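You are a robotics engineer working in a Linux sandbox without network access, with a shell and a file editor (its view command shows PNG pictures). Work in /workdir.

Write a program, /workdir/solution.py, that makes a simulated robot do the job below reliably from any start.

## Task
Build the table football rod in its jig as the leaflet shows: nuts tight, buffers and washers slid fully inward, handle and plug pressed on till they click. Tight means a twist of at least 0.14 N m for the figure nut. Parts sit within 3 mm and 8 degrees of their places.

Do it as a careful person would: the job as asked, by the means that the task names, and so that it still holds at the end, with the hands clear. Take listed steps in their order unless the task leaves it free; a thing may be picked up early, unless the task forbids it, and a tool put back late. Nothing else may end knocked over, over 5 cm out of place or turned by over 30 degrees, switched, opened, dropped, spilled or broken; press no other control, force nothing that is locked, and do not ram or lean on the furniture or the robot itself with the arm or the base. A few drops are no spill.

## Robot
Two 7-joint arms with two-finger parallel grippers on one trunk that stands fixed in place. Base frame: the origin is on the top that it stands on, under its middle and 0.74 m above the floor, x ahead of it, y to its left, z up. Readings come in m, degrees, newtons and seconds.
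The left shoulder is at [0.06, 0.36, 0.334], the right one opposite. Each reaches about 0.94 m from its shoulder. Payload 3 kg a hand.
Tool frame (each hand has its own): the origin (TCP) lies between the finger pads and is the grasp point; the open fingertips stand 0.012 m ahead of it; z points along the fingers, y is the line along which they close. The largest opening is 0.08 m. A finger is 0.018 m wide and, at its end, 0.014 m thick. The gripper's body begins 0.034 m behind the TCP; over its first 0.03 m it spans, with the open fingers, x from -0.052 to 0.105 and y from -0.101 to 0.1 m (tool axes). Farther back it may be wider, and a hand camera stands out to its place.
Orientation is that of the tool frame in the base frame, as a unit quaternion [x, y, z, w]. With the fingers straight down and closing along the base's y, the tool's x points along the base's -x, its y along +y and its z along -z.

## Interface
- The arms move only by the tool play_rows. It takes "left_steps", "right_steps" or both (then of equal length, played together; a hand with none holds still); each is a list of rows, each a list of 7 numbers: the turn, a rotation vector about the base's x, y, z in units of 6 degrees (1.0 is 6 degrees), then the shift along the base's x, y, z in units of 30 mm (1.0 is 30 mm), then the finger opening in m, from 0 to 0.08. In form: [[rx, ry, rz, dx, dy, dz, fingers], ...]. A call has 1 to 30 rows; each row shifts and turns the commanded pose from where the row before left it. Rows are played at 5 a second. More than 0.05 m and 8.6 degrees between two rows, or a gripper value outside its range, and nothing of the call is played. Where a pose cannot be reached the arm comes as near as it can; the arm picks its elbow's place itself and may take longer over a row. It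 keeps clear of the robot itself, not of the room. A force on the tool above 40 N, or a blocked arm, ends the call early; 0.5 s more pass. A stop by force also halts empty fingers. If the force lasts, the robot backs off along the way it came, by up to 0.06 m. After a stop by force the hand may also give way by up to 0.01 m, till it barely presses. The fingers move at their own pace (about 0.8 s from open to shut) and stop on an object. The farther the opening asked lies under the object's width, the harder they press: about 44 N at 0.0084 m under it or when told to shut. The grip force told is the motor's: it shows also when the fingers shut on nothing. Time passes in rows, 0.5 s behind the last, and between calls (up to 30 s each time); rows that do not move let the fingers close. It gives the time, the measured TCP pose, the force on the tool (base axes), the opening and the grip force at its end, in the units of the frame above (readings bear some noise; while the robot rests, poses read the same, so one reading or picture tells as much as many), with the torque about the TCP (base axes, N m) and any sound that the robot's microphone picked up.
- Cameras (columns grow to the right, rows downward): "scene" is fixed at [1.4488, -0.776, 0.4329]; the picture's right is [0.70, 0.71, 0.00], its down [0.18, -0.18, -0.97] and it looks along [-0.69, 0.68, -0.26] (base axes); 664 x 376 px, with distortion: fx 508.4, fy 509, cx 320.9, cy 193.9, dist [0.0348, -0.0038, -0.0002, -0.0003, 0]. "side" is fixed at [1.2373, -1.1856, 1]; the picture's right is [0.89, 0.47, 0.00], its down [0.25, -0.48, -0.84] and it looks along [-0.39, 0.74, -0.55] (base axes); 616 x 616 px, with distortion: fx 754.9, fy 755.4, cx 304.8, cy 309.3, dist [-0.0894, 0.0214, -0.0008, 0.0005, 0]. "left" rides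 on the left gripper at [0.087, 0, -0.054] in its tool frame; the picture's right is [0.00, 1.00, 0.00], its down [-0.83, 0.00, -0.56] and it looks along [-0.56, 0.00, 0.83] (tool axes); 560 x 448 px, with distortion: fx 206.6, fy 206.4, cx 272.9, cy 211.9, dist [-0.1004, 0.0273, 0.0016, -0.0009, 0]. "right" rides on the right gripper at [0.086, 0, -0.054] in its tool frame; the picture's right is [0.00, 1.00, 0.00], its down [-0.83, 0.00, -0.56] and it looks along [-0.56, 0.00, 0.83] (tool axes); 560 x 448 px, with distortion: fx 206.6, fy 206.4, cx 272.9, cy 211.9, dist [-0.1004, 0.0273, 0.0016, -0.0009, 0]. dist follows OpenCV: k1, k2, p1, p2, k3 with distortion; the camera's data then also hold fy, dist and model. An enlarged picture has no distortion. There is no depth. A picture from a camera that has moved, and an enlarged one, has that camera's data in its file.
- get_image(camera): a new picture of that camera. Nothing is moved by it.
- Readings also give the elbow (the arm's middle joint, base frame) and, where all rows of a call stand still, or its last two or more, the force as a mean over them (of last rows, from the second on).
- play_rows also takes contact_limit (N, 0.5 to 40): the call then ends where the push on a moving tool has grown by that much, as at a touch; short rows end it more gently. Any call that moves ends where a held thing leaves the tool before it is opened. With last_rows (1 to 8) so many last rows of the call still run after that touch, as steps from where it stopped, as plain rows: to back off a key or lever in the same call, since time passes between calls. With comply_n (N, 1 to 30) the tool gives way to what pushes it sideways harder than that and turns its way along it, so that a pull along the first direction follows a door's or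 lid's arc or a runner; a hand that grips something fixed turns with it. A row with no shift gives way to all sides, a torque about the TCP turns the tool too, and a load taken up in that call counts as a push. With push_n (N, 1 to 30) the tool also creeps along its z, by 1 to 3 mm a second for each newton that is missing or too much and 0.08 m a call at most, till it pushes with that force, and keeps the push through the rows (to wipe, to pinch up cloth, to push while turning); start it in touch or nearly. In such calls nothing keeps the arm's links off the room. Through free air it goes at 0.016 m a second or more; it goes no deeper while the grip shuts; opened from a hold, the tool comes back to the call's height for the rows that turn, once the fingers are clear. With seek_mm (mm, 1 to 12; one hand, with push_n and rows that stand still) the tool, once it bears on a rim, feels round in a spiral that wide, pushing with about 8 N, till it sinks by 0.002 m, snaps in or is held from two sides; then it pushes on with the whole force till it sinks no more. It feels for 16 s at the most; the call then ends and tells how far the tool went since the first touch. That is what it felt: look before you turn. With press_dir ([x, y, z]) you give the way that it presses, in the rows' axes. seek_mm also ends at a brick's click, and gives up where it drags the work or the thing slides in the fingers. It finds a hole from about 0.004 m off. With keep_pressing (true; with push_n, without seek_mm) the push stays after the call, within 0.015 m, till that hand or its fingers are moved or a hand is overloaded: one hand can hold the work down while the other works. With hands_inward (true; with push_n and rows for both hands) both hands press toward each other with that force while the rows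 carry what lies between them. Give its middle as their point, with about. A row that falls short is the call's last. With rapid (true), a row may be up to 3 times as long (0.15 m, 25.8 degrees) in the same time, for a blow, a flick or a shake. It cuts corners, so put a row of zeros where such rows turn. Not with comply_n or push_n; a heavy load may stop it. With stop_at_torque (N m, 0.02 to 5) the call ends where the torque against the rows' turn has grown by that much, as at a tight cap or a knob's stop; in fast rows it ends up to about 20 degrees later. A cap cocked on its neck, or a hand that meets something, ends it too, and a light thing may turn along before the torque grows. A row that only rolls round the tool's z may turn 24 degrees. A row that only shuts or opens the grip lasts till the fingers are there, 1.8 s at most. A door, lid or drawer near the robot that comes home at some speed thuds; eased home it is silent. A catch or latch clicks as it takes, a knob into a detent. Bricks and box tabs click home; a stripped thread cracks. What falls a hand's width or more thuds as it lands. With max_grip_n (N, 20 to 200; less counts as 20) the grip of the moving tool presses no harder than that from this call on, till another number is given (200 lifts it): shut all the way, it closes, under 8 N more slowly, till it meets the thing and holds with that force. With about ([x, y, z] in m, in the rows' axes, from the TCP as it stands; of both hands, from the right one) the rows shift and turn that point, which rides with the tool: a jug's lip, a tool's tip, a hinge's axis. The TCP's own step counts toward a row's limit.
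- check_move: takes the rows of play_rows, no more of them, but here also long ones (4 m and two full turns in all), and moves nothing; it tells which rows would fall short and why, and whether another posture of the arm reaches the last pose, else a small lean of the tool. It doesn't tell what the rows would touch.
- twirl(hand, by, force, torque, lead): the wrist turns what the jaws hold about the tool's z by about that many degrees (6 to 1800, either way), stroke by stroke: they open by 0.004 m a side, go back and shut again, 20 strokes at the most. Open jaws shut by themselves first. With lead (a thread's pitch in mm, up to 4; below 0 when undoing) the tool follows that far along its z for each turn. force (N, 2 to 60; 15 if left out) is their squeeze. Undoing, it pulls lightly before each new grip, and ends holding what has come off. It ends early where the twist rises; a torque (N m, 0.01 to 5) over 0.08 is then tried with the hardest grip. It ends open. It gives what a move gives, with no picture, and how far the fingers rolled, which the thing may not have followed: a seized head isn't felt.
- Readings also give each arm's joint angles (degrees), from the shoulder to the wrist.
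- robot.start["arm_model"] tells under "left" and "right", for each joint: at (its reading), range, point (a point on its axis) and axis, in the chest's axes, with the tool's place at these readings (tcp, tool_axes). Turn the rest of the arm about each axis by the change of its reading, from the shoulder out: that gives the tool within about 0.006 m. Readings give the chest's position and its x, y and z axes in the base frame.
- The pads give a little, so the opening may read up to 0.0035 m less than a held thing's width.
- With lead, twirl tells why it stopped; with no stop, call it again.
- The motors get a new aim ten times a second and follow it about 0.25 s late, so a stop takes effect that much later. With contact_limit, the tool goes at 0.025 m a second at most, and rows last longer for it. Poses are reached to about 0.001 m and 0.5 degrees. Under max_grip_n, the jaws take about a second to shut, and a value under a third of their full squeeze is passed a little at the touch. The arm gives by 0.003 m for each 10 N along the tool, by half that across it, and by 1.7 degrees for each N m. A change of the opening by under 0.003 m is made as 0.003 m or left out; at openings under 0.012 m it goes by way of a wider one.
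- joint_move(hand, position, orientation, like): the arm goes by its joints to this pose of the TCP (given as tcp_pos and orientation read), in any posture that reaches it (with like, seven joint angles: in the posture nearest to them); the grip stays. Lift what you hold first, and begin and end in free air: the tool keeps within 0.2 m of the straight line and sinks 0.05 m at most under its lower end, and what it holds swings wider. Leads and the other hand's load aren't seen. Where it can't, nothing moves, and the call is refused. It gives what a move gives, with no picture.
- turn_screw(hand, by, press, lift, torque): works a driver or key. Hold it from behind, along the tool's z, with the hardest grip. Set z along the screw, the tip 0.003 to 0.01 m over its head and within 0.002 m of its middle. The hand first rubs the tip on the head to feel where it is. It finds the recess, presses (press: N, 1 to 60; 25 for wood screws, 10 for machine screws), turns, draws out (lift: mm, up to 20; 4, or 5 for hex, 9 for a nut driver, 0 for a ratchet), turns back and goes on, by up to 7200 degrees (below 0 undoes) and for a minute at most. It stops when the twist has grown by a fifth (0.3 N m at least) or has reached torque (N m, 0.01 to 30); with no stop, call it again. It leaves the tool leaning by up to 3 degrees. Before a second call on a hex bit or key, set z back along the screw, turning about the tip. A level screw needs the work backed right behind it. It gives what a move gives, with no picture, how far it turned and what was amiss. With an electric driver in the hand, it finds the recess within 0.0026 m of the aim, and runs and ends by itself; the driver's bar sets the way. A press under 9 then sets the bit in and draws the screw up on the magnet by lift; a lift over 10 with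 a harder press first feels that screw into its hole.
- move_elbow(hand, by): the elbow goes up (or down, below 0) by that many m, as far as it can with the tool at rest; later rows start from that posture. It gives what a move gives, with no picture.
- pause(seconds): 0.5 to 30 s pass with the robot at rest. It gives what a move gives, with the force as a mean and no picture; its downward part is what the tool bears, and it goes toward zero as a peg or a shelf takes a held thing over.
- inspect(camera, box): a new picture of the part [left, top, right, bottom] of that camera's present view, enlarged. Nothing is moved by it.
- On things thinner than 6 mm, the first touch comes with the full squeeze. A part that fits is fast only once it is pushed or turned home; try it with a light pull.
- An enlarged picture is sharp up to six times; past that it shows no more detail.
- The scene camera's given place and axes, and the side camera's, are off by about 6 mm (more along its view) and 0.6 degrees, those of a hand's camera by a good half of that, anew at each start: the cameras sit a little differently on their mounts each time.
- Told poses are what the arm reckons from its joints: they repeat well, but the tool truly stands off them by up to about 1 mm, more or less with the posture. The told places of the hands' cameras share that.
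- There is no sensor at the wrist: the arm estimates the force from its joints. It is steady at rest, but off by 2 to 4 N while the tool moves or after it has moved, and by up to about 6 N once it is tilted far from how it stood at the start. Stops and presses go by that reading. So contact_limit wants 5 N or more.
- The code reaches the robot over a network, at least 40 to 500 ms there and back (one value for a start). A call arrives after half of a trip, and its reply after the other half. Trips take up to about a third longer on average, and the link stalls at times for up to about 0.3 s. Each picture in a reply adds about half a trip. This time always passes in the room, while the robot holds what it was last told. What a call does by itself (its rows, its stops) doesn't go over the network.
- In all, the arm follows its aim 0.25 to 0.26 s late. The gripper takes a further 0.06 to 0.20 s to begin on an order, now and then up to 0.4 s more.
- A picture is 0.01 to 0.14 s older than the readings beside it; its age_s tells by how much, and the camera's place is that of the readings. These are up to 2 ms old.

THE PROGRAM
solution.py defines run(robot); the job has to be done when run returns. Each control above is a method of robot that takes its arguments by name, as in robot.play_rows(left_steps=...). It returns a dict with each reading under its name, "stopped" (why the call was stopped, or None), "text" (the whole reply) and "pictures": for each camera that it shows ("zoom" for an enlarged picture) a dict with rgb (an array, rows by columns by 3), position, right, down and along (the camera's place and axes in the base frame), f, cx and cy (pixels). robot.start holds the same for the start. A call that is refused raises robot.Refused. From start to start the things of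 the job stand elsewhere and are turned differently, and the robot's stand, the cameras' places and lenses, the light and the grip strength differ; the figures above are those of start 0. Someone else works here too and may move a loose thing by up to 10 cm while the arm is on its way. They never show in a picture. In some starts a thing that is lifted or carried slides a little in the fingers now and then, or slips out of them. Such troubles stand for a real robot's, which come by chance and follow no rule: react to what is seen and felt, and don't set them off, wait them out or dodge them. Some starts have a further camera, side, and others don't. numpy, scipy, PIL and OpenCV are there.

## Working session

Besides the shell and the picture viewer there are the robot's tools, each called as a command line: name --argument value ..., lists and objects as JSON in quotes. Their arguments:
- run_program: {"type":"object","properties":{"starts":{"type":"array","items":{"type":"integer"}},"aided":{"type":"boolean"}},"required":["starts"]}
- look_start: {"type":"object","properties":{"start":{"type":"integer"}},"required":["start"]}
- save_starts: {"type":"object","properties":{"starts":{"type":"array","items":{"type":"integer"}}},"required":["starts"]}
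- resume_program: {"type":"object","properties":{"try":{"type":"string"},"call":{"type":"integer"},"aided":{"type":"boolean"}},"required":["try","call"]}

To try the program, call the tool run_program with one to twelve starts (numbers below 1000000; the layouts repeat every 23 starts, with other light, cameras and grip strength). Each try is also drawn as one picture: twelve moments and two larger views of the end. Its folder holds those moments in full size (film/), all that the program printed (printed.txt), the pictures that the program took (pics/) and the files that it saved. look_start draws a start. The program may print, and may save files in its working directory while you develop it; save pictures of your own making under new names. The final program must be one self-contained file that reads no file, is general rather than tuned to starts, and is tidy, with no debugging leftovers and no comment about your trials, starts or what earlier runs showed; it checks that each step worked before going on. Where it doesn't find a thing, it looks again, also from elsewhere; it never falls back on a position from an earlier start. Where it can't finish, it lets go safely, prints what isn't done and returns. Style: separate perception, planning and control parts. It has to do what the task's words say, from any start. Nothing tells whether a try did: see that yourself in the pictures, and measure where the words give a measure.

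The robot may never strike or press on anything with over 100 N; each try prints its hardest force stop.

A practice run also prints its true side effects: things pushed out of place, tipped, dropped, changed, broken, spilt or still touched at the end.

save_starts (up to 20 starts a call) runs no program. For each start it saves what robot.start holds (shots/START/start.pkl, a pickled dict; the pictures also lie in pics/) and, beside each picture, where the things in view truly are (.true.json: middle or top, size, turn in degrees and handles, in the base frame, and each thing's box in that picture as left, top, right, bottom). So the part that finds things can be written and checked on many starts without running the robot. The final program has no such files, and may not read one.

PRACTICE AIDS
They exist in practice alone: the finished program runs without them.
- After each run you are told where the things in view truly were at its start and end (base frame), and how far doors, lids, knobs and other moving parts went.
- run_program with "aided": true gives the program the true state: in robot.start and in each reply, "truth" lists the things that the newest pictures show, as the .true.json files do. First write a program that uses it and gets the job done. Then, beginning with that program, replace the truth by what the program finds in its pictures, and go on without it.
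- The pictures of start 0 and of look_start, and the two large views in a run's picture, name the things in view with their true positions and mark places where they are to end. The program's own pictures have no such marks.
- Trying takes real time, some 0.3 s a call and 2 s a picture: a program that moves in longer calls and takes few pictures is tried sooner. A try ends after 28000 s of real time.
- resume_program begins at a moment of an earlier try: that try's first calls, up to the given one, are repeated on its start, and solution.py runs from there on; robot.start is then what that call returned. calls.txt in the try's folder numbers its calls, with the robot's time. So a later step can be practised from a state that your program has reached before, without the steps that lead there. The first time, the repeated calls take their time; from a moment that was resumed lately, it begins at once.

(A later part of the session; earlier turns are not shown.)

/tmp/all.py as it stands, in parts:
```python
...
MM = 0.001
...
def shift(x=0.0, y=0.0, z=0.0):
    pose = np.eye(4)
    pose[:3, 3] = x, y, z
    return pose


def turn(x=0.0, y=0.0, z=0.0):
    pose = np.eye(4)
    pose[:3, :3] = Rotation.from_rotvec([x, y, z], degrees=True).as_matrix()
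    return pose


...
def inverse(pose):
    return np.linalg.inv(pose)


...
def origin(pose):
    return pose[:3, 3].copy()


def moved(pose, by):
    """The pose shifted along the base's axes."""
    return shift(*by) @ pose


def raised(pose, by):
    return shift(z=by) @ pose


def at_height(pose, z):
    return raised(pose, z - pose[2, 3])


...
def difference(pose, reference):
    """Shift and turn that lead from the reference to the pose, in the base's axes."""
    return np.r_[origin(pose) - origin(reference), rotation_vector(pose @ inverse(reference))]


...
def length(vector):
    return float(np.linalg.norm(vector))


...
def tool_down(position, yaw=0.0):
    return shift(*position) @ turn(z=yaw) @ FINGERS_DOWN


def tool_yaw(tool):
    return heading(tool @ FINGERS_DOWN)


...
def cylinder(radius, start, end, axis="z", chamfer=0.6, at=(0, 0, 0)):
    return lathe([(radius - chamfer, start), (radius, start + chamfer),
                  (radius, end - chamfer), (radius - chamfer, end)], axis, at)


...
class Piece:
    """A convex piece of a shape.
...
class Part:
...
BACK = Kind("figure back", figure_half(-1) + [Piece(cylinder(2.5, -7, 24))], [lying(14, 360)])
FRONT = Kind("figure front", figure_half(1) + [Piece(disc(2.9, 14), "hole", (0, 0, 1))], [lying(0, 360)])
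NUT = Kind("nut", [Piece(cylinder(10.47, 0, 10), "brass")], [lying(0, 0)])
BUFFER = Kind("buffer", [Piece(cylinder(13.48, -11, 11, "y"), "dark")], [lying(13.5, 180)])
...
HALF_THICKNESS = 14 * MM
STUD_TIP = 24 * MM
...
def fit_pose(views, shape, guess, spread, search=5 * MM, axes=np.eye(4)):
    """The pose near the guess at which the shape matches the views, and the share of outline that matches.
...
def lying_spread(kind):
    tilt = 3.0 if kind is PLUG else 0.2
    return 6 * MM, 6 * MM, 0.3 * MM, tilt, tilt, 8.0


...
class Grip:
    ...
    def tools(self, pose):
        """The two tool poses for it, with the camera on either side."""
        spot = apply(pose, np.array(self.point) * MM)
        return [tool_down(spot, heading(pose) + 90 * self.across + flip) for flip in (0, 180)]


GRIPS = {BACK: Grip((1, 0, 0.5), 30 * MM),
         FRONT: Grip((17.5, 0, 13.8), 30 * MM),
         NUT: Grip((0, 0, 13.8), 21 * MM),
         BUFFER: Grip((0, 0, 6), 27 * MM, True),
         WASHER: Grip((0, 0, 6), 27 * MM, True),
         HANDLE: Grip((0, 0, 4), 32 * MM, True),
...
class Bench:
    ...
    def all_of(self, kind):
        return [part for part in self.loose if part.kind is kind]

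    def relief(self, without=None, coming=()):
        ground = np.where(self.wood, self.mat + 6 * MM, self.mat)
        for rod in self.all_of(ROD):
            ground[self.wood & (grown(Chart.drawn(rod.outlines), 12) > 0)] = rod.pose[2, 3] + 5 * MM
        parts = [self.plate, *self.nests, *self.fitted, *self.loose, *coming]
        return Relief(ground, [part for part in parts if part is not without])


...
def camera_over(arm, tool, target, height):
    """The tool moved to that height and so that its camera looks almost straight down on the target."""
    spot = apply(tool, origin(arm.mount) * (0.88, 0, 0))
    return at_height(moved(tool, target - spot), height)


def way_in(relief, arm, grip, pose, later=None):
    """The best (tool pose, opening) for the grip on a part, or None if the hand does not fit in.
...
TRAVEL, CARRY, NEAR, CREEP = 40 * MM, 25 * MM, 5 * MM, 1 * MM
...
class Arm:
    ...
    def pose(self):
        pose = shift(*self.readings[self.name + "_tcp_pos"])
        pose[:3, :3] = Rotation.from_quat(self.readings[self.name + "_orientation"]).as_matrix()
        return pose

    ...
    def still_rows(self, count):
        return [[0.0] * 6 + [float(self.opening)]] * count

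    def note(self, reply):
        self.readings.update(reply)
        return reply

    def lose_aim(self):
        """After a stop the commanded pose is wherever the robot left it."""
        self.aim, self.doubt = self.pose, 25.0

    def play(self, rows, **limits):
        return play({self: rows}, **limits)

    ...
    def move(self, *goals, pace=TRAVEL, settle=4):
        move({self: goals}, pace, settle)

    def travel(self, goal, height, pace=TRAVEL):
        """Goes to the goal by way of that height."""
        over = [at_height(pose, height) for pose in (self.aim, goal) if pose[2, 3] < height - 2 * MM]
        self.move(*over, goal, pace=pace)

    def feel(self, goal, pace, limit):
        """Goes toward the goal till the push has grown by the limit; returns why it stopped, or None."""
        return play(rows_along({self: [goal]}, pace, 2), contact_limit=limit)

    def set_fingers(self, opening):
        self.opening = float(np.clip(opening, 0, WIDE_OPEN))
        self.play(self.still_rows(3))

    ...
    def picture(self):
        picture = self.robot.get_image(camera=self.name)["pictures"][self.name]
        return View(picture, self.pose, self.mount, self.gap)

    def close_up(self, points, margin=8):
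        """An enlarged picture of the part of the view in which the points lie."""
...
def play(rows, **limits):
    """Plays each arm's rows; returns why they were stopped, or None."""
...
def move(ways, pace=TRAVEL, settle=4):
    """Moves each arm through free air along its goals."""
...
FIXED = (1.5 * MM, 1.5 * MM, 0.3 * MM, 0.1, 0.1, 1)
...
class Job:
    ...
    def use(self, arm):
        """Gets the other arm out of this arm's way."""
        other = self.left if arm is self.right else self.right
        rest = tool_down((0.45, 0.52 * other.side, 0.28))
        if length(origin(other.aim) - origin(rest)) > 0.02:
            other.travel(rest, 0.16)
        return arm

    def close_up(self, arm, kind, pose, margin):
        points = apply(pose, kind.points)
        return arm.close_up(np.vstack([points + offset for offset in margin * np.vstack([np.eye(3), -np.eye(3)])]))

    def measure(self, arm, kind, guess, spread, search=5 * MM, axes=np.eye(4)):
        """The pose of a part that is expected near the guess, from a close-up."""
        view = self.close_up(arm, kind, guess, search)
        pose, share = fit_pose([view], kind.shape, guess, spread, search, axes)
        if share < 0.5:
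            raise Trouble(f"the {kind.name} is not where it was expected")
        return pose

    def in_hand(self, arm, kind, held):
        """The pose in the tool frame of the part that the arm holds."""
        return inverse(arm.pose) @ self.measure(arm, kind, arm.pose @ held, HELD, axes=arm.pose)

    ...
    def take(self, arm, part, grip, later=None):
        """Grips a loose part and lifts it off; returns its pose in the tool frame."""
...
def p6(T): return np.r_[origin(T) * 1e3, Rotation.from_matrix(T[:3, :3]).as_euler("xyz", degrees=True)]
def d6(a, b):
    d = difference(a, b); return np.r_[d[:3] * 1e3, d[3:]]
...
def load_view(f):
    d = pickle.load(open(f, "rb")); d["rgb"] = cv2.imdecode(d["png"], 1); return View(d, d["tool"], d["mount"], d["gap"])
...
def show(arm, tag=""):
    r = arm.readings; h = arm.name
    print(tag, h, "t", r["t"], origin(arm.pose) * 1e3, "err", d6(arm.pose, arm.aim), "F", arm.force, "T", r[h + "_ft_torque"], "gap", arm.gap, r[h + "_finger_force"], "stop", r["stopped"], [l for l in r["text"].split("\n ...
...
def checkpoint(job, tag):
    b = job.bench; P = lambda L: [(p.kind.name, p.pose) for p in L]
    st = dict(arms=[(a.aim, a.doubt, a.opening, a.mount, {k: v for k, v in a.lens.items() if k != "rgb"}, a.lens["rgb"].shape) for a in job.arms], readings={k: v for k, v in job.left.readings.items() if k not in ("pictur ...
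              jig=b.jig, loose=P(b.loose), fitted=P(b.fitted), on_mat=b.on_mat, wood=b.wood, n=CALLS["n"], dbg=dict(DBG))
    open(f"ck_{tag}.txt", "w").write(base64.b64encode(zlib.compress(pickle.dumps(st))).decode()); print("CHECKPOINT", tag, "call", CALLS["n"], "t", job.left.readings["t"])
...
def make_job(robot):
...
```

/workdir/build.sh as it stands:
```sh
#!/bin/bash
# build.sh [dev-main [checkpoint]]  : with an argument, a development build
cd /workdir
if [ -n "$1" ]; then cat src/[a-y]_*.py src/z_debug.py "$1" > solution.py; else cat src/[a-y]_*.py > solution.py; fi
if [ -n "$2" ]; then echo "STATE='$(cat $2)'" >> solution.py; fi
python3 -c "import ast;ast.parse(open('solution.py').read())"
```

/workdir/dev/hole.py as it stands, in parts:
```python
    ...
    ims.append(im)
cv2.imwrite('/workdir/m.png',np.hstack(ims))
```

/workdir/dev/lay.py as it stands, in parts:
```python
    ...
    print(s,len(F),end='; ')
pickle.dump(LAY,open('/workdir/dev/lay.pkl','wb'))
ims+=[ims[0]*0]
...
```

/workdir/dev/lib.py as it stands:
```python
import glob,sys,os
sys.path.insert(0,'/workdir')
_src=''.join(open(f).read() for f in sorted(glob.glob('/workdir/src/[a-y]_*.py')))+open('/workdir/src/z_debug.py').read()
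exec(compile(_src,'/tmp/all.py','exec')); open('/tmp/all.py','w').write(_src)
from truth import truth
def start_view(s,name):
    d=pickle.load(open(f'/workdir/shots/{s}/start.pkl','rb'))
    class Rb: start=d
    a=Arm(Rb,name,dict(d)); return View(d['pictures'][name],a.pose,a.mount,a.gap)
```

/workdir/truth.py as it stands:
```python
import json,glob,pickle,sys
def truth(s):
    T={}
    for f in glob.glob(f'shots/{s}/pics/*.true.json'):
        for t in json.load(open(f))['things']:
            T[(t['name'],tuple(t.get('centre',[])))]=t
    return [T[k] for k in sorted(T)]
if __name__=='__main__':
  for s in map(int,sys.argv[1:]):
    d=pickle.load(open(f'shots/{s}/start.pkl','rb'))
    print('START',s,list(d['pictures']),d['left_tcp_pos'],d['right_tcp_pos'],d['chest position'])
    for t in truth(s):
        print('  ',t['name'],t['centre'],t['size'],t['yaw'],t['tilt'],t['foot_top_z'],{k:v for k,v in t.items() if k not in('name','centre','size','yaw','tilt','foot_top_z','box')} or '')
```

resume_program --try "019_start2" --call 142

```text
start 2: the program ran to its end; ended at 279 s after 23 calls; force stops 0; side effects: none; picture: runs/020_start2/film.png
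truly, at the start (base frame, m): figure back middle [0.62, -0.225, 0.028], turned 90.0 degrees; figure front middle [0.392, 0.295, 0.016], turned 11.0 degrees; figure back middle [0.62, -0.155, 0.028], turned 90.0 degrees; figure front middle [0.657, 0.286, 0.016], turned 139.0 degrees; figure back middle [0.62, -0.085, 0.028], turned 90.0 degrees; figure front middle [0.516, 0.288, 0.016], turned 8.0 degrees; football rod middle [0.361, 0.065, 0.035], turned 180.0 degrees; rod buffer middle [0.651, -0.315, 0.022], turned 180.0 degrees; rod washer middle [0.578, -0.315, 0.022], turned 0.0 degrees; rod buffer middle [0.581, 0.445, 0.022], turned 180.0 degrees; rod washer middle [0.578, 0.375, 0.022], turned 0.0 degrees; figure nut middle [0.66, 0.01, 0.014], turned 90.0 degrees; figure nut middle [0.66, 0.06, 0.014], turned 90.0 degrees; figure nut middle [0.66, 0.11, 0.014], turned 90.0 degrees; rod handle middle [0.651, 0.43, 0.025], turned 180.0 degrees; handle plug middle [0.596, 0.081, 0.022], turned -124.0 degrees
truly, at the end (base frame, m): figure back middle [0.473, -0.155, 0.06], turned 90.0 degrees; figure front middle [0.404, 0.295, 0.016], turned 12.0 degrees; figure back middle [0.473, -0.005, 0.06], turned 90.0 degrees; figure front middle [0.658, 0.286, 0.016], turned 139.0 degrees; figure back middle [0.472, 0.145, 0.06], turned 90.0 degrees; figure front middle [0.517, 0.288, 0.016], turned 8.0 degrees; football rod middle [0.455, 0.05, 0.055], turned 0.0 degrees; rod buffer middle [0.651, -0.315, 0.022], turned 180.0 degrees; rod washer middle [0.578, -0.315, 0.022], turned 0.0 degrees; rod buffer middle [0.581, 0.445, 0.022], turned 180.0 degrees; rod washer middle [0.578, 0.375, 0.022], turned 0.0 degrees; figure nut middle [0.66, 0.01, 0.014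], turned 90.0 degrees; figure nut middle [0.66, 0.06, 0.014], turned 90.0 degrees; figure nut middle [0.66, 0.11, 0.014], turned 90.0 degrees; rod handle middle [0.651, 0.43, 0.025], turned 180.0 degrees; handle plug middle [0.596, 0.081, 0.022], turned -126.0 degrees
mouth [0.7 0.6 6.8] seat [ 0.15  0.52 -0.07 -0.    0.    0.14] 0.9953051643192489
mouth [ 1.  -0.   6.8] seat [-0.14 -0.32 -0.22 -0.    0.02 -0.24] 0.9953703703703703
roll 7.180755781457723 miss [-0.05  0.6  42.04  0.04  7.18 -0.16]
mouth [0.1 0.7 6.8] seat [ 0.61  0.83 -0.04  0.    0.    0.02] 0.9914893617021276
mouth [ 0.1 -0.1  6.8] seat [-0.31 -0.09 -0.35  0.    0.04 -0.26] 0.9957081545064378
roll 0.8426153657847063 miss [-0.23 -0.02 35.34 -0.01  0.84 -0.02]
mouth [-0.   0.7  6.8] seat [ 0.63  0.77 -0.   -0.   -0.    0.05] 0.9956896551724138
mouth [ 0.1 -0.1  6.8] seat [-0.19 -0.04 -0.33  0.    0.03 -0.22] 0.9957264957264957
roll 0.421296292760513 miss [-0.21  0.33 35.16  0.01  0.42 -0.08]
None
 right t 268.6 [ 456.  -230.7   78.2] err [-0.16 -0.09 -0.05  0.09 -0.14 -0.09] F [-0.7  1.4 -0.6] T [0.13, 0.07, 0.21] gap 0.0134 23.4 stop None []
 left t 268.6 [454.9 221.2  77.9] err [ 0.2  -0.07  0.09  0.09  0.02 -0.09] F [ 1.  -3.6 -0.2] T [0.18, -0.1, -0.02] gap 0.0134 26.2 stop None []
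None
 right t 272.2 [ 456.2 -230.6   58.5] err [ 0.04  0.01  0.75  0.01 -0.23 -0.09] F [0.6 0.7 2.1] T [-0.1, 0.17, 0.08] gap 0.0134 23.9 stop None []
 left t 272.2 [455.  221.4  58.3] err [ 0.3   0.13  0.99  0.09  0.02 -0.09] F [ 0.  -1.   2.8] T [0.05, -0.19, 0.11] gap 0.0134 26.6 stop None []
 right t 273.9 [ 456.1 -230.5   57.6] err [-0.06  0.11 -0.15  0.01 -0.23 -0.09] F [0.2 0.6 1.7] T [-0.03, 0.12, 0.16] gap 0.0304 0.1 stop None []
 left t 273.9 [454.9 221.3  57.1] err [ 0.2   0.03 -0.21  0.09  0.02 -0.09] F [-0.3 -1.7  1.7] T [-0.01, -0.23, 0.03] gap 0.0304 0.2 stop None []
CHECKPOINT rod call 165 t 277.8
```

```bash
cd /workdir && cat > dev/t6.py <<'E'
def run(robot):
    j=make_job(robot); b=j.bench; arm=j.left; k=2
    for a in j.arms: a.move(at_height(a.aim,.15))
    part=max(b.all_of(FRONT),key=lambda p:p.pose[0,3])
    held=j.take(arm,part,GRIPS[FRONT],b.seat(k)); print('held',p6(held))
    arm.travel(camera_over(arm,b.seat(k)@inverse(held),origin(b.seat(k)),b.clear_height),b.clear_height,CARRY)
    sh=BACK.shape+[Piece(cylinder(7,-40,40,'y'))]
    v=j.close_up(arm,BACK,b.seat(k),4*MM); seat,s=fit_pose([v],sh,b.seat(k),FIXED); print('seat',d6(seat,b.seat(k)),s)
    held=j.in_hand(arm,FRONT,held); print('held',p6(held))
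    tool=seat@inverse(held)
    arm.travel(raised(tool,27*MM),tool[2,3]+35*MM,CARRY); show(arm); arm.picture()
    arm.feel(raised(tool,18*MM),MM,7); show(arm)
    arm.feel(raised(tool,-.7*MM),1.5*MM,7); show(arm); print(d6(arm.pose,tool))
    arm.set_fingers(40*MM); arm.move(raised(tool,35*MM),pace=2*NEAR)
    print('placed',d6(j.measure(arm,FRONT,seat,(2*MM,2*MM,2*MM,2,2,2)),seat))
    b.fitted.append(Part(FRONT,seat))
    part=max(b.all_of(NUT),key=lambda p:p.pose[1,3]); part.pose=shift(*origin(part.pose))
    held=j.take(arm,part,GRIPS[NUT]); print('held',p6(held))
    arm.travel(camera_over(arm,tool_down(origin(seat),tool_yaw(arm.aim)),origin(seat),b.clear_height+.01),b.clear_height+.01,CARRY)
    seat=j.measure(arm,FRONT,seat,FIXED); print('seat',d6(seat,b.seat(k)))
    held=j.in_hand(arm,NUT,held); print('held',p6(held))
    tool=tool_down(origin(seat)+(0,0,STUD_TIP),tool_yaw(arm.aim)); tool=moved(tool,origin(tool)-origin(tool@held))
    arm.travel(raised(tool,4*MM),tool[2,3]+12*MM,CARRY); show(arm); arm.picture()
    checkpoint(j,'nuthover')
    arm.feel(raised(tool,-3*MM),.5*MM,5); show(arm); print(d6(arm.pose,tool))
    checkpoint(j,'nutdown')
    for i in range(3):
        arm.note(j.robot.twirl(hand=arm.name,by=360,force=15,torque=.2,lead=.8)); show(arm); arm.lose_aim(); print(d6(arm.pose,tool))
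        print('nut',d6(j.measure(arm,NUT,shift(*origin(seat))@shift(z=.021),(MM,MM,5*MM,1,1,1)),seat))
E
./build.sh dev/t6.py runs/020_start2/ck_rod.txt
```

```text
(no output)
```

resume_program --try "020_start2" --call 165

```text
start 2: the program ran to its end; ended at 421 s after 37 calls; force stops 0; side effects: none; picture: runs/021_start2/film.png
truly, at the start (base frame, m): figure back middle [0.62, -0.225, 0.028], turned 90.0 degrees; figure front middle [0.392, 0.295, 0.016], turned 11.0 degrees; figure back middle [0.62, -0.155, 0.028], turned 90.0 degrees; figure front middle [0.657, 0.286, 0.016], turned 139.0 degrees; figure back middle [0.62, -0.085, 0.028], turned 90.0 degrees; figure front middle [0.516, 0.288, 0.016], turned 8.0 degrees; football rod middle [0.361, 0.065, 0.035], turned 180.0 degrees; rod buffer middle [0.651, -0.315, 0.022], turned 180.0 degrees; rod washer middle [0.578, -0.315, 0.022], turned 0.0 degrees; rod buffer middle [0.581, 0.445, 0.022], turned 180.0 degrees; rod washer middle [0.578, 0.375, 0.022], turned 0.0 degrees; figure nut middle [0.66, 0.01, 0.014], turned 90.0 degrees; figure nut middle [0.66, 0.06, 0.014], turned 90.0 degrees; figure nut middle [0.66, 0.11, 0.014], turned 90.0 degrees; rod handle middle [0.651, 0.43, 0.025], turned 180.0 degrees; handle plug middle [0.596, 0.081, 0.022], turned -124.0 degrees
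truly, at the end (base frame, m): figure back middle [0.473, -0.155, 0.06], turned 90.0 degrees; figure front middle [0.404, 0.295, 0.016], turned 12.0 degrees; figure back middle [0.473, -0.005, 0.06], turned 90.0 degrees; figure front middle [0.472, 0.145, 0.062], turned 89.0 degrees; figure back middle [0.472, 0.145, 0.06], turned 89.0 degrees; figure front middle [0.517, 0.288, 0.016], turned 8.0 degrees; football rod middle [0.455, 0.05, 0.055], turned 0.0 degrees; rod buffer middle [0.651, -0.315, 0.022], turned 180.0 degrees; rod washer middle [0.578, -0.315, 0.022], turned 0.0 degrees; rod buffer middle [0.581, 0.445, 0.022], turned 180.0 degrees; rod washer middle [0.578, 0.375, 0.022], turned 0.0 degrees; figure nut middle [0.66, 0.01, 0.014], turned 90.0 degrees; figure nut middle [0.66, 0.06, 0.014], turned 90.0 degrees; figure nut middle [0.455, 0.145, 0.077], turned 90.0 degrees; rod handle middle [0.651, 0.43, 0.025], turned 180.0 degrees; handle plug middle [0.596, 0.081, 0.022], turned -129.0 degrees
held [  17.48    0.     13.83 -180.      0.1  -180.  ]
seat [ 0.26  0.11  0.03 -0.   -0.01 -0.19] 0.673469387755102
held [  17.72    0.03   13.64  179.98    0.21 -179.82]
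 left t 307.7 [473.1 145.6  95.8] err [ 0.09  0.25 -0.01  0.08 -0.08 -0.2 ] F [-0.1 -1.5 -0.3] T [-0.02, 0.04, -0.03] gap 0.0293 24.9 stop None []
 left t 311.4 [473.1 145.3  87.1] err [ 0.09 -0.05  0.29  0.1  -0.09 -0.23] F [ 0.4 -3.1  0.8] T [0.15, 0.01, 0.02] gap 0.0293 25.1 stop None []
 left t 315.3 [472.7 145.1  68.9] err [-0.31 -0.25  0.79  0.1  -0.21 -0.23] F [-0.2 -2.2 -0.4] T [0.1, 0.07, 0.0] gap 0.0293 25.2 stop None []
[-0.28 -0.21  0.07  0.09 -0.21 -0.23]
placed [ 0.43  0.2  -0.29 -0.36  0.44 -0.23]
held [   0.     -0.     13.8   180.     -0.01 -180.  ]
seat [-0.    0.24 -0.04 -0.    0.01 -0.43]
held [ -0.17  -0.01  13.79 179.96   0.09 180.  ]
 left t 340.3 [454.6 145.8  96.9] err [-0.12  0.26 -0.09  0.1   0.09  0.19] F [-0.4 -2.2 -0.6] T [0.15, 0.06, 0.03] gap 0.0202 25.2 stop None []
CHECKPOINT nuthover call 195 t 340.3
 left t 345.0 [454.6 145.5  90.5] err [-0.22 -0.04  0.51  0.12  0.11  0.22] F [-0.2 -0.5  0.2] T [-0.02, 0.11, 0.04] gap 0.0202 24.7 stop None []
[-0.18  0.   -2.47  0.12  0.11  0.22]
CHECKPOINT nutdown call 196 t 345.0
   [197 twirl t=364.1] fingers rolled: 360.0 | strokes: 3
 left t 364.1 [455.5 144.6  88.8] err [   0.68   -0.94   -1.19    0.     -0.   -179.9 ] F [-1.  -2.   0.4] T [0.07, -0.05, 0.13] gap 0.0323 0.0 stop None ['fingers rolled: 360.0', 'strokes: 3']
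[   0.72   -0.9    -4.17    0.     -0.   -179.9 ]
nut [ 0.11 -0.97 18.44 -0.02  0.13  0.42]
   [199 twirl t=392.4] fingers rolled: 360.0 | strokes: 3
 left t 392.4 [454.6 144.8  88. ] err [-0.9   0.2  -0.8  -0.11  0.11  0.  ] F [-1.4 -1.9  0.1] T [-0.09, -0.19, -0.14] gap 0.0323 0.0 stop None ['fingers rolled: 360.0', 'strokes: 3']
[  -0.18   -0.7    -4.97   -0.18   -0.18 -179.9 ]
nut [ 0.17 -0.64 17.79 -0.01  0.26  0.42]
   [201 twirl t=420.1] fingers rolled: 360.0 | strokes: 3
 left t 420.1 [455.  145.1  86.6] err [ 0.4   0.3  -1.4   0.    0.34 -0.  ] F [-0.2 -3.1  0.1] T [0.27, -0.11, 0.06] gap 0.0323 0.1 stop None ['fingers rolled: 360.0', 'strokes: 3']
[   0.22   -0.4    -6.37   -0.72   -0.18 -179.89]
nut [ 0.28 -0.52 16.97 -0.05  0.23  0.41]
```

```bash
cd /workdir && cat > dev/t7.py <<'E'
def run(robot):
    j=make_job(robot); b=j.bench; arm=j.left; k=2
    seat=b.seat(k); tool=raised(arm.aim,-2*MM)
    arm.feel(raised(tool,-.5*MM),.5*MM,5); show(arm); print(d6(arm.pose,tool))
    for by in (1440,1440,120):
        r=arm.note(j.robot.twirl(hand=arm.name,by=by,force=15,torque=.2,lead=.8)); show(arm); arm.lose_aim(); print(d6(arm.pose,tool), arm.readings['left_joint angles'], {k:v for k,v in r.items() if not k.startswith(('left','right','chest','text'))})
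        print('nut',d6(j.measure(arm,NUT,shift(*origin(seat))@shift(z=.016),(MM,MM,5*MM,1,1,1)),seat))
    arm.opening=40*MM; arm.move(raised(arm.aim,.04),pace=NEAR)
    b.fitted.append(Part(NUT,seat@shift(z=HALF_THICKNESS)))
    checkpoint(j,'nut')
E
./build.sh dev/t7.py runs/021_start2/ck_nutdown.txt
```

```text
(no output)
```

resume_program --try "021_start2" --call 196

```text
start 2: the program ran to its end; ended at 527 s after 8 calls; force stops 0; side effects: none; picture: runs/022_start2/film.png
truly, at the start (base frame, m): figure back middle [0.62, -0.225, 0.028], turned 90.0 degrees; figure front middle [0.392, 0.295, 0.016], turned 11.0 degrees; figure back middle [0.62, -0.155, 0.028], turned 90.0 degrees; figure front middle [0.657, 0.286, 0.016], turned 139.0 degrees; figure back middle [0.62, -0.085, 0.028], turned 90.0 degrees; figure front middle [0.516, 0.288, 0.016], turned 8.0 degrees; football rod middle [0.361, 0.065, 0.035], turned 180.0 degrees; rod buffer middle [0.651, -0.315, 0.022], turned 180.0 degrees; rod washer middle [0.578, -0.315, 0.022], turned 0.0 degrees; rod buffer middle [0.581, 0.445, 0.022], turned 180.0 degrees; rod washer middle [0.578, 0.375, 0.022], turned 0.0 degrees; figure nut middle [0.66, 0.01, 0.014], turned 90.0 degrees; figure nut middle [0.66, 0.06, 0.014], turned 90.0 degrees; figure nut middle [0.66, 0.11, 0.014], turned 90.0 degrees; rod handle middle [0.651, 0.43, 0.025], turned 180.0 degrees; handle plug middle [0.596, 0.081, 0.022], turned -124.0 degrees
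truly, at the end (base frame, m): figure back middle [0.473, -0.155, 0.06], turned 90.0 degrees; figure front middle [0.404, 0.295, 0.016], turned 12.0 degrees; figure back middle [0.473, -0.005, 0.06], turned 89.0 degrees; figure front middle [0.473, 0.146, 0.062], turned 91.0 degrees; figure back middle [0.473, 0.145, 0.06], turned 89.0 degrees; figure front middle [0.517, 0.288, 0.016], turned 8.0 degrees; football rod middle [0.455, 0.051, 0.055], turned 0.0 degrees; rod buffer middle [0.651, -0.315, 0.022], turned 180.0 degrees; rod washer middle [0.578, -0.315, 0.022], turned 0.0 degrees; rod buffer middle [0.581, 0.445, 0.022], turned 180.0 degrees; rod washer middle [0.578, 0.375, 0.022], turned 0.0 degrees; figure nut middle [0.66, 0.01, 0.014], turned 90.0 degrees; figure nut middle [0.66, 0.06, 0.014], turned 90.0 degrees; figure nut middle [0.455, 0.145, 0.074], turned 74.0 degrees; rod handle middle [0.651, 0.43, 0.025], turned 180.0 degrees; handle plug middle [0.596, 0.081, 0.022], turned -133.0 degrees
 left t 347.5 [454.6 145.4  87.7] err [-0.22 -0.14  0.21  0.12  0.11  0.22] F [-0.9  1.  -2. ] T [-0.19, 0.04, 0.03] gap 0.0202 24.7 stop None []
[-0.22 -0.14 -0.29  0.12  0.11  0.22]
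   [198 twirl t=409.3] fingers rolled: 1120.0 | strokes: 7
 left t 409.3 [454.5 144.6  84.2] err [ -0.32  -0.94  -3.29  -0.6   -0.59 139.48] F [-0.6 -2.8  0.5] T [0.24, -0.1, 0.02] gap 0.0323 0.0 stop None ['fingers rolled: 1120.0', 'strokes: 7']
[ -0.32  -0.94  -3.79  -0.6   -0.59 139.48] [-12.5, 17.0, 36.6, 145.7, -28.4, 22.6, -171.7] {'stopped': None, 't': 409.3, 'fingers rolled': 1120.0, 'strokes': 7, 'pictures': {}}
nut [ 0.04 -0.85 16.15  0.13  0.13 -0.02]
   [200 twirl t=488.1] fingers rolled: 1079.0 | strokes: 8 | stopped: the twist at the wrist rose to the torque asked for
 left t 488.1 [454.1 144.8  81.7] err [-0.4   0.2  -2.5  -0.34 -0.13 49.57] F [-1.  -2.3  0.2] T [0.03, -0.03, -0.07] gap 0.0321 0.0 stop the twist at the wrist rose to the torque asked for ['fingers rolled: 1079.0', 'strokes: 8', 'stopped: the twist at the wrist rose to the torque asked for']
[  -0.72   -0.74   -6.29    0.69    0.51 -170.95] [-11.9, 17.4, 35.9, 145.6, -28.9, 22.4, -121.7] {'stopped': 'the twist at the wrist rose to the torque asked for', 't': 488.1, 'fingers rolled': 1079.0, 'strokes': 8, 'pictures': {}}
nut [ 0.28 -0.23 14.06  0.02  0.1   0.01]
   [202 twirl t=523.1] fingers rolled: 109.0 | strokes: 5 | stopped: the twist at the wrist rose to the torque asked for
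 left t 523.1 [453.8 144.9  81.6] err [-0.3   0.1  -0.1  -0.33 -0.02 -3.1 ] F [-0.1 -2.7  0.5] T [0.17, -0.03, 0.02] gap 0.0308 0.0 stop the twist at the wrist rose to the torque asked for ['fingers rolled: 109.0', 'strokes: 5', 'stopped: the twist at the wrist rose to the torque asked for']
[  -1.02   -0.64   -6.39    0.7    -0.   -174.05] [-13.9, 17.8, 37.6, 145.7, -30.2, 22.3, -124.0] {'stopped': 'the twist at the wrist rose to the torque asked for', 't': 523.1, 'fingers rolled': 109.0, 'strokes': 5, 'pictures': {}}
nut [ 0.52 -0.19 14.   -0.04  0.14 -0.05]
CHECKPOINT nut call 204 t 527.2
```

```bash
cd /workdir && cat > dev/t8.py <<'E'
def run(robot):
    j=make_job(robot); b=j.bench; arm=j.left; k=2
    seat=b.seat(k)
    arm.opening=32*MM
    tool=tool_down(origin(seat)+(0.0003,-.0002,.0278),-90); arm.move(raised(tool,.03)); arm.move(tool,pace=NEAR)
    arm.set_fingers(0); show(arm)
    for i in range(14):
        arm.play([[0,0,-1/6*(1 if i<6 else 3),0,0,0,0]]+arm.still_rows(3)); print(i,round(tool_yaw(arm.pose),2),arm.readings['left_ft_torque'],arm.force,arm.readings['left_finger_force'])
        if abs(arm.readings['left_ft_torque'][2])>1.5: break
    arm.set_fingers(32*MM)
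    print('nut',d6(j.measure(arm,NUT,shift(*origin(seat))@shift(z=.014),(MM,MM,5*MM,1,1,1)),seat))
E
./build.sh dev/t8.py runs/022_start2/ck_nut.txt
```

```text
(no output)
```

resume_program --try "022_start2" --call 204

```text
start 2: the program ran to its end; ended at 562 s after 19 calls; force stops 0; side effects: none; picture: runs/023_start2/film.png
truly, at the start (base frame, m): figure back middle [0.62, -0.225, 0.028], turned 90.0 degrees; figure front middle [0.392, 0.295, 0.016], turned 11.0 degrees; figure back middle [0.62, -0.155, 0.028], turned 90.0 degrees; figure front middle [0.657, 0.286, 0.016], turned 139.0 degrees; figure back middle [0.62, -0.085, 0.028], turned 90.0 degrees; figure front middle [0.516, 0.288, 0.016], turned 8.0 degrees; football rod middle [0.361, 0.065, 0.035], turned 180.0 degrees; rod buffer middle [0.651, -0.315, 0.022], turned 180.0 degrees; rod washer middle [0.578, -0.315, 0.022], turned 0.0 degrees; rod buffer middle [0.581, 0.445, 0.022], turned 180.0 degrees; rod washer middle [0.578, 0.375, 0.022], turned 0.0 degrees; figure nut middle [0.66, 0.01, 0.014], turned 90.0 degrees; figure nut middle [0.66, 0.06, 0.014], turned 90.0 degrees; figure nut middle [0.66, 0.11, 0.014], turned 90.0 degrees; rod handle middle [0.651, 0.43, 0.025], turned 180.0 degrees; handle plug middle [0.596, 0.081, 0.022], turned -124.0 degrees
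truly, at the end (base frame, m): figure back middle [0.473, -0.155, 0.06], turned 90.0 degrees; figure front middle [0.404, 0.295, 0.016], turned 12.0 degrees; figure back middle [0.473, -0.005, 0.06], turned 89.0 degrees; figure front middle [0.473, 0.146, 0.062], turned 91.0 degrees; figure back middle [0.473, 0.145, 0.06], turned 89.0 degrees; figure front middle [0.517, 0.288, 0.016], turned 8.0 degrees; football rod middle [0.455, 0.051, 0.055], turned 0.0 degrees; rod buffer middle [0.651, -0.315, 0.022], turned 180.0 degrees; rod washer middle [0.578, -0.315, 0.022], turned 0.0 degrees; rod buffer middle [0.581, 0.445, 0.022], turned 180.0 degrees; rod washer middle [0.579, 0.375, 0.022], turned 0.0 degrees; figure nut middle [0.66, 0.01, 0.014], turned 90.0 degrees; figure nut middle [0.66, 0.06, 0.014], turned 90.0 degrees; figure nut middle [0.455, 0.145, 0.074], turned 69.0 degrees; rod handle middle [0.651, 0.43, 0.025], turned 180.0 degrees; handle plug middle [0.596, 0.081, 0.022], turned -135.0 degrees
 left t 536.0 [455.2 145.   82.9] err [-0.03 -0.03 -0.07 -0.16  0.05  0.16] F [-0.7 -2.1  2.1] T [0.24, 0.0, 0.12] gap 0.0191 27.6 stop None []
0 -90.65 [0.25, -0.01, 0.27] [ 0.2 -2.   2.7] 27.9
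1 -91.78 [0.22, 0.0, 0.28] [-0.6 -1.9  3.5] 27.3
2 -92.75 [0.18, -0.08, 0.28] [-1.  -2.3  3. ] 27.7
3 -93.4 [0.17, -0.12, 0.29] [-0.9 -2.1  3.4] 27.9
4 -94.46 [0.27, -0.04, 0.35] [ 1.1 -3.2  2.9] 28.5
5 -95.84 [0.2, 0.06, 0.33] [-0.2 -2.4  3. ] 28.0
6 -98.76 [0.21, 0.02, 0.37] [-0.5 -3.4  1.2] 27.5
7 -101.61 [0.16, 0.09, 0.31] [ 0.8 -3.5  1.8] 27.7
8 -104.7 [0.13, 0.08, 0.3] [ 1.4 -3.7  1.6] 28.3
9 -107.98 [0.0, -0.02, 0.3] [ 0.  -2.9  2.3] 28.3
10 -110.78 [0.14, 0.0, 0.23] [-0.2 -3.1  0.4] 28.0
11 -113.67 [0.2, 0.0, 0.16] [-1.3 -3.1  1.8] 27.8
12 -116.66 [0.19, -0.06, 0.17] [-0.8 -3.5  0.6] 28.1
13 -119.74 [0.28, -0.1, 0.1] [-2.1 -3.5  1.5] 27.6
nut [ 0.25  0.17 13.73 -0.28  0.09  0.  ]
```

```bash
cd /workdir && cat > dev/t8.py <<'E'
def run(robot):
    j=make_job(robot); b=j.bench; arm=j.left; k=2
    seat=b.seat(k)
    arm.opening=32*MM
    tool=tool_down(origin(seat)+(0.0003,-.0002,.0275),-90); arm.move(raised(tool,.03)); arm.move(tool,pace=NEAR)
    r=arm.note(j.robot.twirl(hand=arm.name,by=200,force=15,torque=.45,lead=.8)); show(arm); arm.lose_aim()
    arm.opening=40*MM; arm.move(raised(arm.aim,.04),pace=NEAR)
    arm=j.right; part=min(b.all_of(BUFFER),key=lambda p:p.pose[1,3]); part.pose=shift(*origin(part.pose))
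    held=j.take(arm,part,GRIPS[BUFFER]); print('held',p6(held)); show(arm)
    rod=through(origin(b.seat(0)),origin(b.seat(2)))
    tool=rod@shift(y=-.260-.011-.012)@inverse(held); print(p6(tool))
    arm.travel(moved(tool,(0,.045,.045)),b.clear_height,CARRY); arm.picture()
    sh=BACK.shape+[Piece(cylinder(7,-40,40,'y'))]
    v=j.close_up(arm,BACK,b.seat(0),4*MM); s,sc=fit_pose([v],sh,b.seat(0),FIXED); print('seat',d6(s,b.seat(0)),sc)
    held=j.in_hand(arm,BUFFER,held); print('held',p6(held))
    arm.travel(tool,tool[2,3]+.045,CARRY); arm.picture(); show(arm)
    j.close_up(arm,BUFFER,arm.pose@held@shift(y=.01),.014)
    checkpoint(j,'buffer')
def through(r,l,roll=0):
    d=(l-r)/length(l-r)
    return shift(*(l+r)/2)@turn(z=np.degrees(np.arctan2(-d[0],d[1])))@turn(x=np.degrees(np.arcsin(d[2])))@turn(y=roll)
E
./build.sh dev/t8.py runs/022_start2/ck_nut.txt
```

```text
(no output)
```

resume_program --try "022_start2" --call 204

```text
start 2: the program crashed; ended at 575 s after 10 calls; force stops 0; side effects: fr buffer0 is still touched; picture: runs/024_start2/film.png
truly, at the start (base frame, m): figure back middle [0.62, -0.225, 0.028], turned 90.0 degrees; figure front middle [0.392, 0.295, 0.016], turned 11.0 degrees; figure back middle [0.62, -0.155, 0.028], turned 90.0 degrees; figure front middle [0.657, 0.286, 0.016], turned 139.0 degrees; figure back middle [0.62, -0.085, 0.028], turned 90.0 degrees; figure front middle [0.516, 0.288, 0.016], turned 8.0 degrees; football rod middle [0.361, 0.065, 0.035], turned 180.0 degrees; rod buffer middle [0.651, -0.315, 0.022], turned 180.0 degrees; rod washer middle [0.578, -0.315, 0.022], turned 0.0 degrees; rod buffer middle [0.581, 0.445, 0.022], turned 180.0 degrees; rod washer middle [0.578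, 0.375, 0.022], turned 0.0 degrees; figure nut middle [0.66, 0.01, 0.014], turned 90.0 degrees; figure nut middle [0.66, 0.06, 0.014], turned 90.0 degrees; figure nut middle [0.66, 0.11, 0.014], turned 90.0 degrees; rod handle middle [0.651, 0.43, 0.025], turned 180.0 degrees; handle plug middle [0.596, 0.081, 0.022], turned -124.0 degrees
truly, at the end (base frame, m): figure back middle [0.473, -0.155, 0.06], turned 90.0 degrees; figure front middle [0.404, 0.295, 0.016], turned 12.0 degrees; figure back middle [0.473, -0.005, 0.06], turned 89.0 degrees; figure front middle [0.473, 0.146, 0.062], turned 91.0 degrees; figure back middle [0.473, 0.145, 0.06], turned 89.0 degrees; figure front middle [0.517, 0.288, 0.016], turned 8.0 degrees; football rod middle [0.455, 0.05, 0.055], turned 0.0 degrees; rod buffer middle [0.651, -0.313, 0.023], turned -178.0 degrees; rod washer middle [0.578, -0.315, 0.022], turned 0.0 degrees; rod buffer middle [0.581, 0.445, 0.022], turned 180.0 degrees; rod washer middle [0.578, 0.375, 0.022], turned 0.0 degrees; figure nut middle [0.66, 0.01, 0.014], turned 90.0 degrees; figure nut middle [0.66, 0.06, 0.014], turned 90.0 degrees; figure nut middle [0.455, 0.145, 0.074], turned 73.0 degrees; rod handle middle [0.651, 0.43, 0.025], turned 180.0 degrees; handle plug middle [0.596, 0.081, 0.022], turned -134.0 degrees
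   [207 twirl t=553.8] fingers rolled: 200.0 | strokes: 3
 left t 553.8 [455.4 145.5  83.7] err [  0.23   0.43   1.03  -0.23   0.13 -20.42] F [-0.4 -2.6 -0.5] T [0.12, -0.07, 0.07] gap 0.0312 0.1 stop None ['fingers rolled: 200.0', 'strokes: 3']
Traceback (most recent call last):
  File "solution.py", line 1124, in run
    held=j.take(arm,part,GRIPS[BUFFER]); print('held',p6(held)); show(arm)
  File "solution.py", line 1007, in take
    raise Trouble(f"the fingers missed the {kind.name}")
<run_path>.Trouble: the fingers missed the buffer
```

```bash
cd /workdir; R=$(ls -d runs/* | tail -1); cat > dev/views.py <<'E'
# views.py run cols width names... : montage of saved views / fits into m.png
import sys; sys.path.insert(0,'/workdir/dev')
from lib import *
R=glob.glob(f'/workdir/runs/{sys.argv[1]}*')[0]; cols,w=int(sys.argv[2]),int(sys.argv[3]); h=w*4//5; ims=[]
for n in sys.argv[4:]:
    f=sorted(glob.glob(f'{R}/{n}*'))[0]
    im=load_view(f).rgb[:,:,::-1] if f.endswith('pkl') else cv2.imread(f)
    im=cv2.resize(im,(w,h),interpolation=cv2.INTER_AREA if im.shape[1]>w else cv2.INTER_CUBIC); cv2.putText(im,n,(4,h-6),0,.45,(0,255,255),1); ims.append(im)
ims+=[ims[0]*0]*(-len(ims)%cols)
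cv2.imwrite('/workdir/m.png',np.vstack([np.hstack(ims[i:i+cols]) for i in range(0,len(ims),cols)]))
E
ls $R
```

```text
calls.txt
film
film.png
fit001.jpg
pics
printed.txt
solution.py
v001_right_zoom.pkl
```

```bash
cd /workdir && cat > dev/t8.py <<'E'
def run(robot):
    j=make_job(robot); b=j.bench
    arm=j.right; part=min(b.all_of(BUFFER),key=lambda p:p.pose[1,3]); part.pose=shift(*origin(part.pose))
    tool,arm.opening=way_in(b.relief(without=part),arm,GRIPS[BUFFER],part.pose)
    j.use(arm).travel(at_height(tool,.064),b.clear_height)
    part.pose=j.measure(arm,BUFFER,part.pose,lying_spread(BUFFER),8*MM); print(p6(part.pose))
    tool=min(GRIPS[BUFFER].tools(part.pose), key=lambda each: length(difference(each, tool)[3:]))
    tool=raised(tool,-3*MM)
    arm.move(tool,pace=NEAR); j.close_up(arm,BUFFER,part.pose,6*MM)
    checkpoint(j,'open')
    for g in (28,25,22,19,10):
        arm.set_fingers(g*MM); show(arm); j.close_up(arm,BUFFER,part.pose,6*MM)
E
./build.sh dev/t8.py runs/022_start2/ck_nut.txt
```

```text
(no output)
```

resume_program --try "022_start2" --call 204

```text
start 2: the program ran to its end; ended at 554 s after 15 calls; force stops 0; side effects: fr buffer0 is still touched; picture: runs/025_start2/film.png
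truly, at the start (base frame, m): figure back middle [0.62, -0.225, 0.028], turned 90.0 degrees; figure front middle [0.392, 0.295, 0.016], turned 11.0 degrees; figure back middle [0.62, -0.155, 0.028], turned 90.0 degrees; figure front middle [0.657, 0.286, 0.016], turned 139.0 degrees; figure back middle [0.62, -0.085, 0.028], turned 90.0 degrees; figure front middle [0.516, 0.288, 0.016], turned 8.0 degrees; football rod middle [0.361, 0.065, 0.035], turned 180.0 degrees; rod buffer middle [0.651, -0.315, 0.022], turned 180.0 degrees; rod washer middle [0.578, -0.315, 0.022], turned 0.0 degrees; rod buffer middle [0.581, 0.445, 0.022], turned 180.0 degrees; rod washer middle [0.578, 0.375, 0.022], turned 0.0 degrees; figure nut middle [0.66, 0.01, 0.014], turned 90.0 degrees; figure nut middle [0.66, 0.06, 0.014], turned 90.0 degrees; figure nut middle [0.66, 0.11, 0.014], turned 90.0 degrees; rod handle middle [0.651, 0.43, 0.025], turned 180.0 degrees; handle plug middle [0.596, 0.081, 0.022], turned -124.0 degrees
truly, at the end (base frame, m): figure back middle [0.473, -0.155, 0.06], turned 90.0 degrees; figure front middle [0.404, 0.295, 0.016], turned 12.0 degrees; figure back middle [0.473, -0.005, 0.06], turned 89.0 degrees; figure front middle [0.473, 0.146, 0.062], turned 91.0 degrees; figure back middle [0.473, 0.145, 0.06], turned 89.0 degrees; figure front middle [0.517, 0.288, 0.016], turned 8.0 degrees; football rod middle [0.455, 0.051, 0.055], turned 0.0 degrees; rod buffer middle [0.651, -0.314, 0.022], turned -174.0 degrees; rod washer middle [0.578, -0.315, 0.022], turned 0.0 degrees; rod buffer middle [0.581, 0.445, 0.022], turned 180.0 degrees; rod washer middle [0.578, 0.375, 0.022], turned 0.0 degrees; figure nut middle [0.66, 0.01, 0.014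], turned 90.0 degrees; figure nut middle [0.66, 0.06, 0.014], turned 90.0 degrees; figure nut middle [0.455, 0.145, 0.074], turned 74.0 degrees; rod handle middle [0.651, 0.43, 0.025], turned 180.0 degrees; handle plug middle [0.596, 0.081, 0.022], turned -133.0 degrees
[ 651.12 -315.26   22.69    0.     -0.      0.09]
CHECKPOINT open call 209 t 542.4
 right t 544.5 [ 651.2 -315.    25.7] err [ 0.03  0.18 -0.01  0.   -0.    0.06] F [-0.1 -0.3  0. ] T [0.06, 0.02, 0.2] gap 0.0284 0.1 stop None []
   [212 play_rows t=546.6] stopped in row 3 (right hand): the held thing left the tool; the commanded pose is now the measured one
 right t 546.6 [ 651.2 -315.    25.7] err [ 0.  0.  0.  0.  0. -0.] F [-0.2 -0.3  0.1] T [0.07, 0.01, 0.19] gap 0.0255 3.8 stop stopped in row 3 (right hand): the held thing left the tool; the commanded pose is now the measured one ['stopped in row 3 (right hand): the held thing left the tool; the commanded pose is now the measured one']
 right t 548.8 [ 651.2 -315.    25.7] err [ 0.  0.  0.  0.  0. -0.] F [ 0.  -0.4  0. ] T [0.07, 0.02, 0.19] gap 0.0238 11.6 stop None []
 right t 551.5 [ 651.2 -315.    25.6] err [ 0.   0.  -0.1  0.   0.  -0. ] F [ 0.1 -0.4  0. ] T [0.07, 0.02, 0.18] gap 0.0229 16.2 stop None []
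 right t 553.5 [ 651.2 -315.    25.6] err [ 0.   0.  -0.1  0.   0.  -0. ] F [ 0.1 -0.4  0.1] T [0.08, 0.02, 0.19] gap 0.0218 25.2 stop None []
```

```bash
cd /workdir; python3 dev/views.py 025 3 440 v002 v003 v004 v005 v006 v007
```

```text
(no output)
```

View /workdir/m.png

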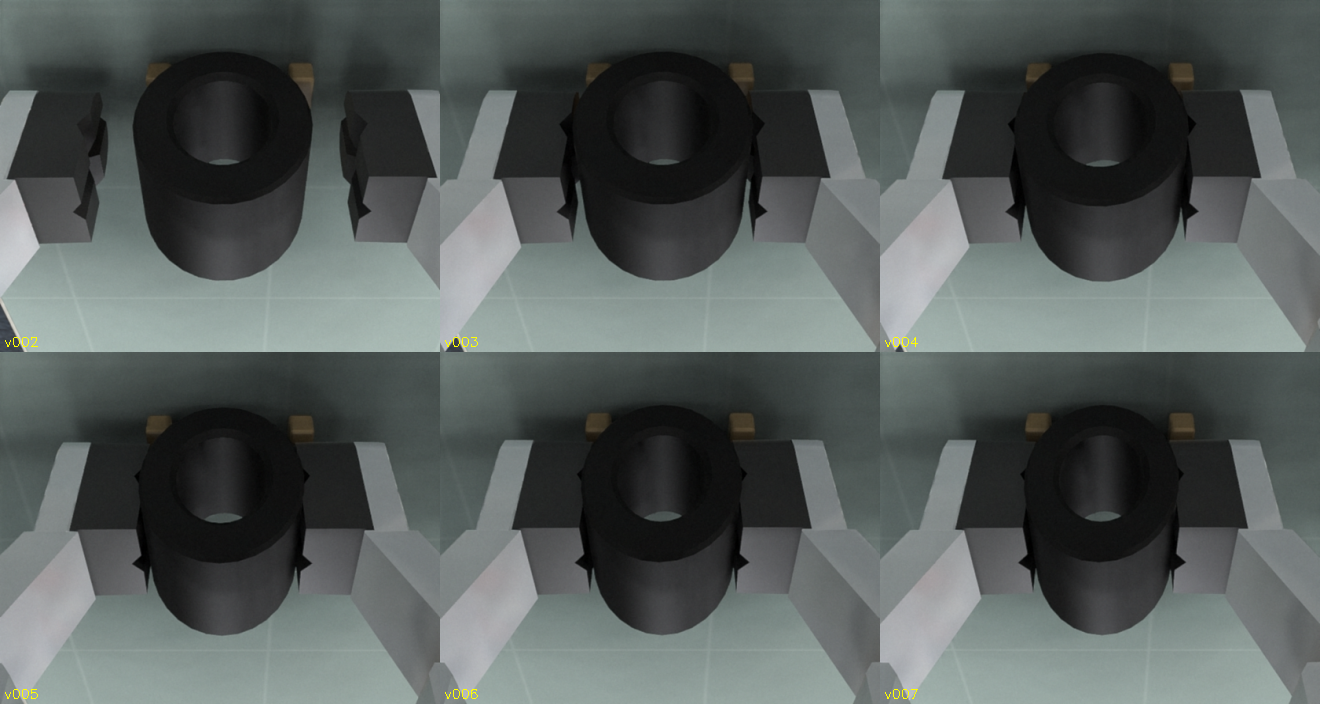

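```bash
cd /workdir && cat > dev/t8.py <<'E'
def through(r,l,roll=0):
    d=(l-r)/length(l-r)
    return shift(*(l+r)/2)@turn(z=np.degrees(np.arctan2(-d[0],d[1])))@turn(x=np.degrees(np.arcsin(d[2])))@turn(y=roll)
def run(robot):
    j=make_job(robot); b=j.bench
    arm=j.right; part=min(b.all_of(BUFFER),key=lambda p:p.pose[1,3])
    arm.move(raised(arm.aim,MM),pace=NEAR)
    arm.set_fingers(24*MM); show(arm); held=inverse(arm.pose)@part.pose; b.loose.remove(part)
    arm.move(raised(arm.aim,15*MM),pace=3*MM); show(arm)
    rod=through(origin(b.seat(0)),origin(b.seat(2)))
    tool=rod@shift(y=-.260-.011-.008)@inverse(held); print(p6(tool),p6(held))
    arm.travel(moved(tool,(0,.05,.045)),b.clear_height,CARRY); arm.picture()
    sh=BACK.shape+[Piece(cylinder(7,-40,40,'y'))]
    v=j.close_up(arm,BACK,b.seat(0),4*MM); s,sc=fit_pose([v],sh,b.seat(0),FIXED); print('seat',d6(s,b.seat(0)),sc)
    rod=moved(rod,origin(s)-origin(b.seat(0)))
    held=j.in_hand(arm,BUFFER,held); print('held',p6(held))
    tool=rod@shift(y=-.260-.011-.008)@inverse(held); print(p6(tool))
    arm.travel(tool,tool[2,3]+.045,CARRY); arm.picture(); show(arm)
    j.close_up(arm,BUFFER,arm.pose@held@shift(y=.01),.014)
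    checkpoint(j,'buffer')
    for d in (8,11,16,30):
        st=arm.feel(moved(tool,(0,d*MM,0)),MM,6); show(arm); j.close_up(arm,BUFFER,arm.pose@held@shift(y=.01),.014)
        if st: break
    checkpoint(j,'bufferon')
E
./build.sh dev/t8.py runs/025_start2/ck_open.txt
```

```text
(no output)
```

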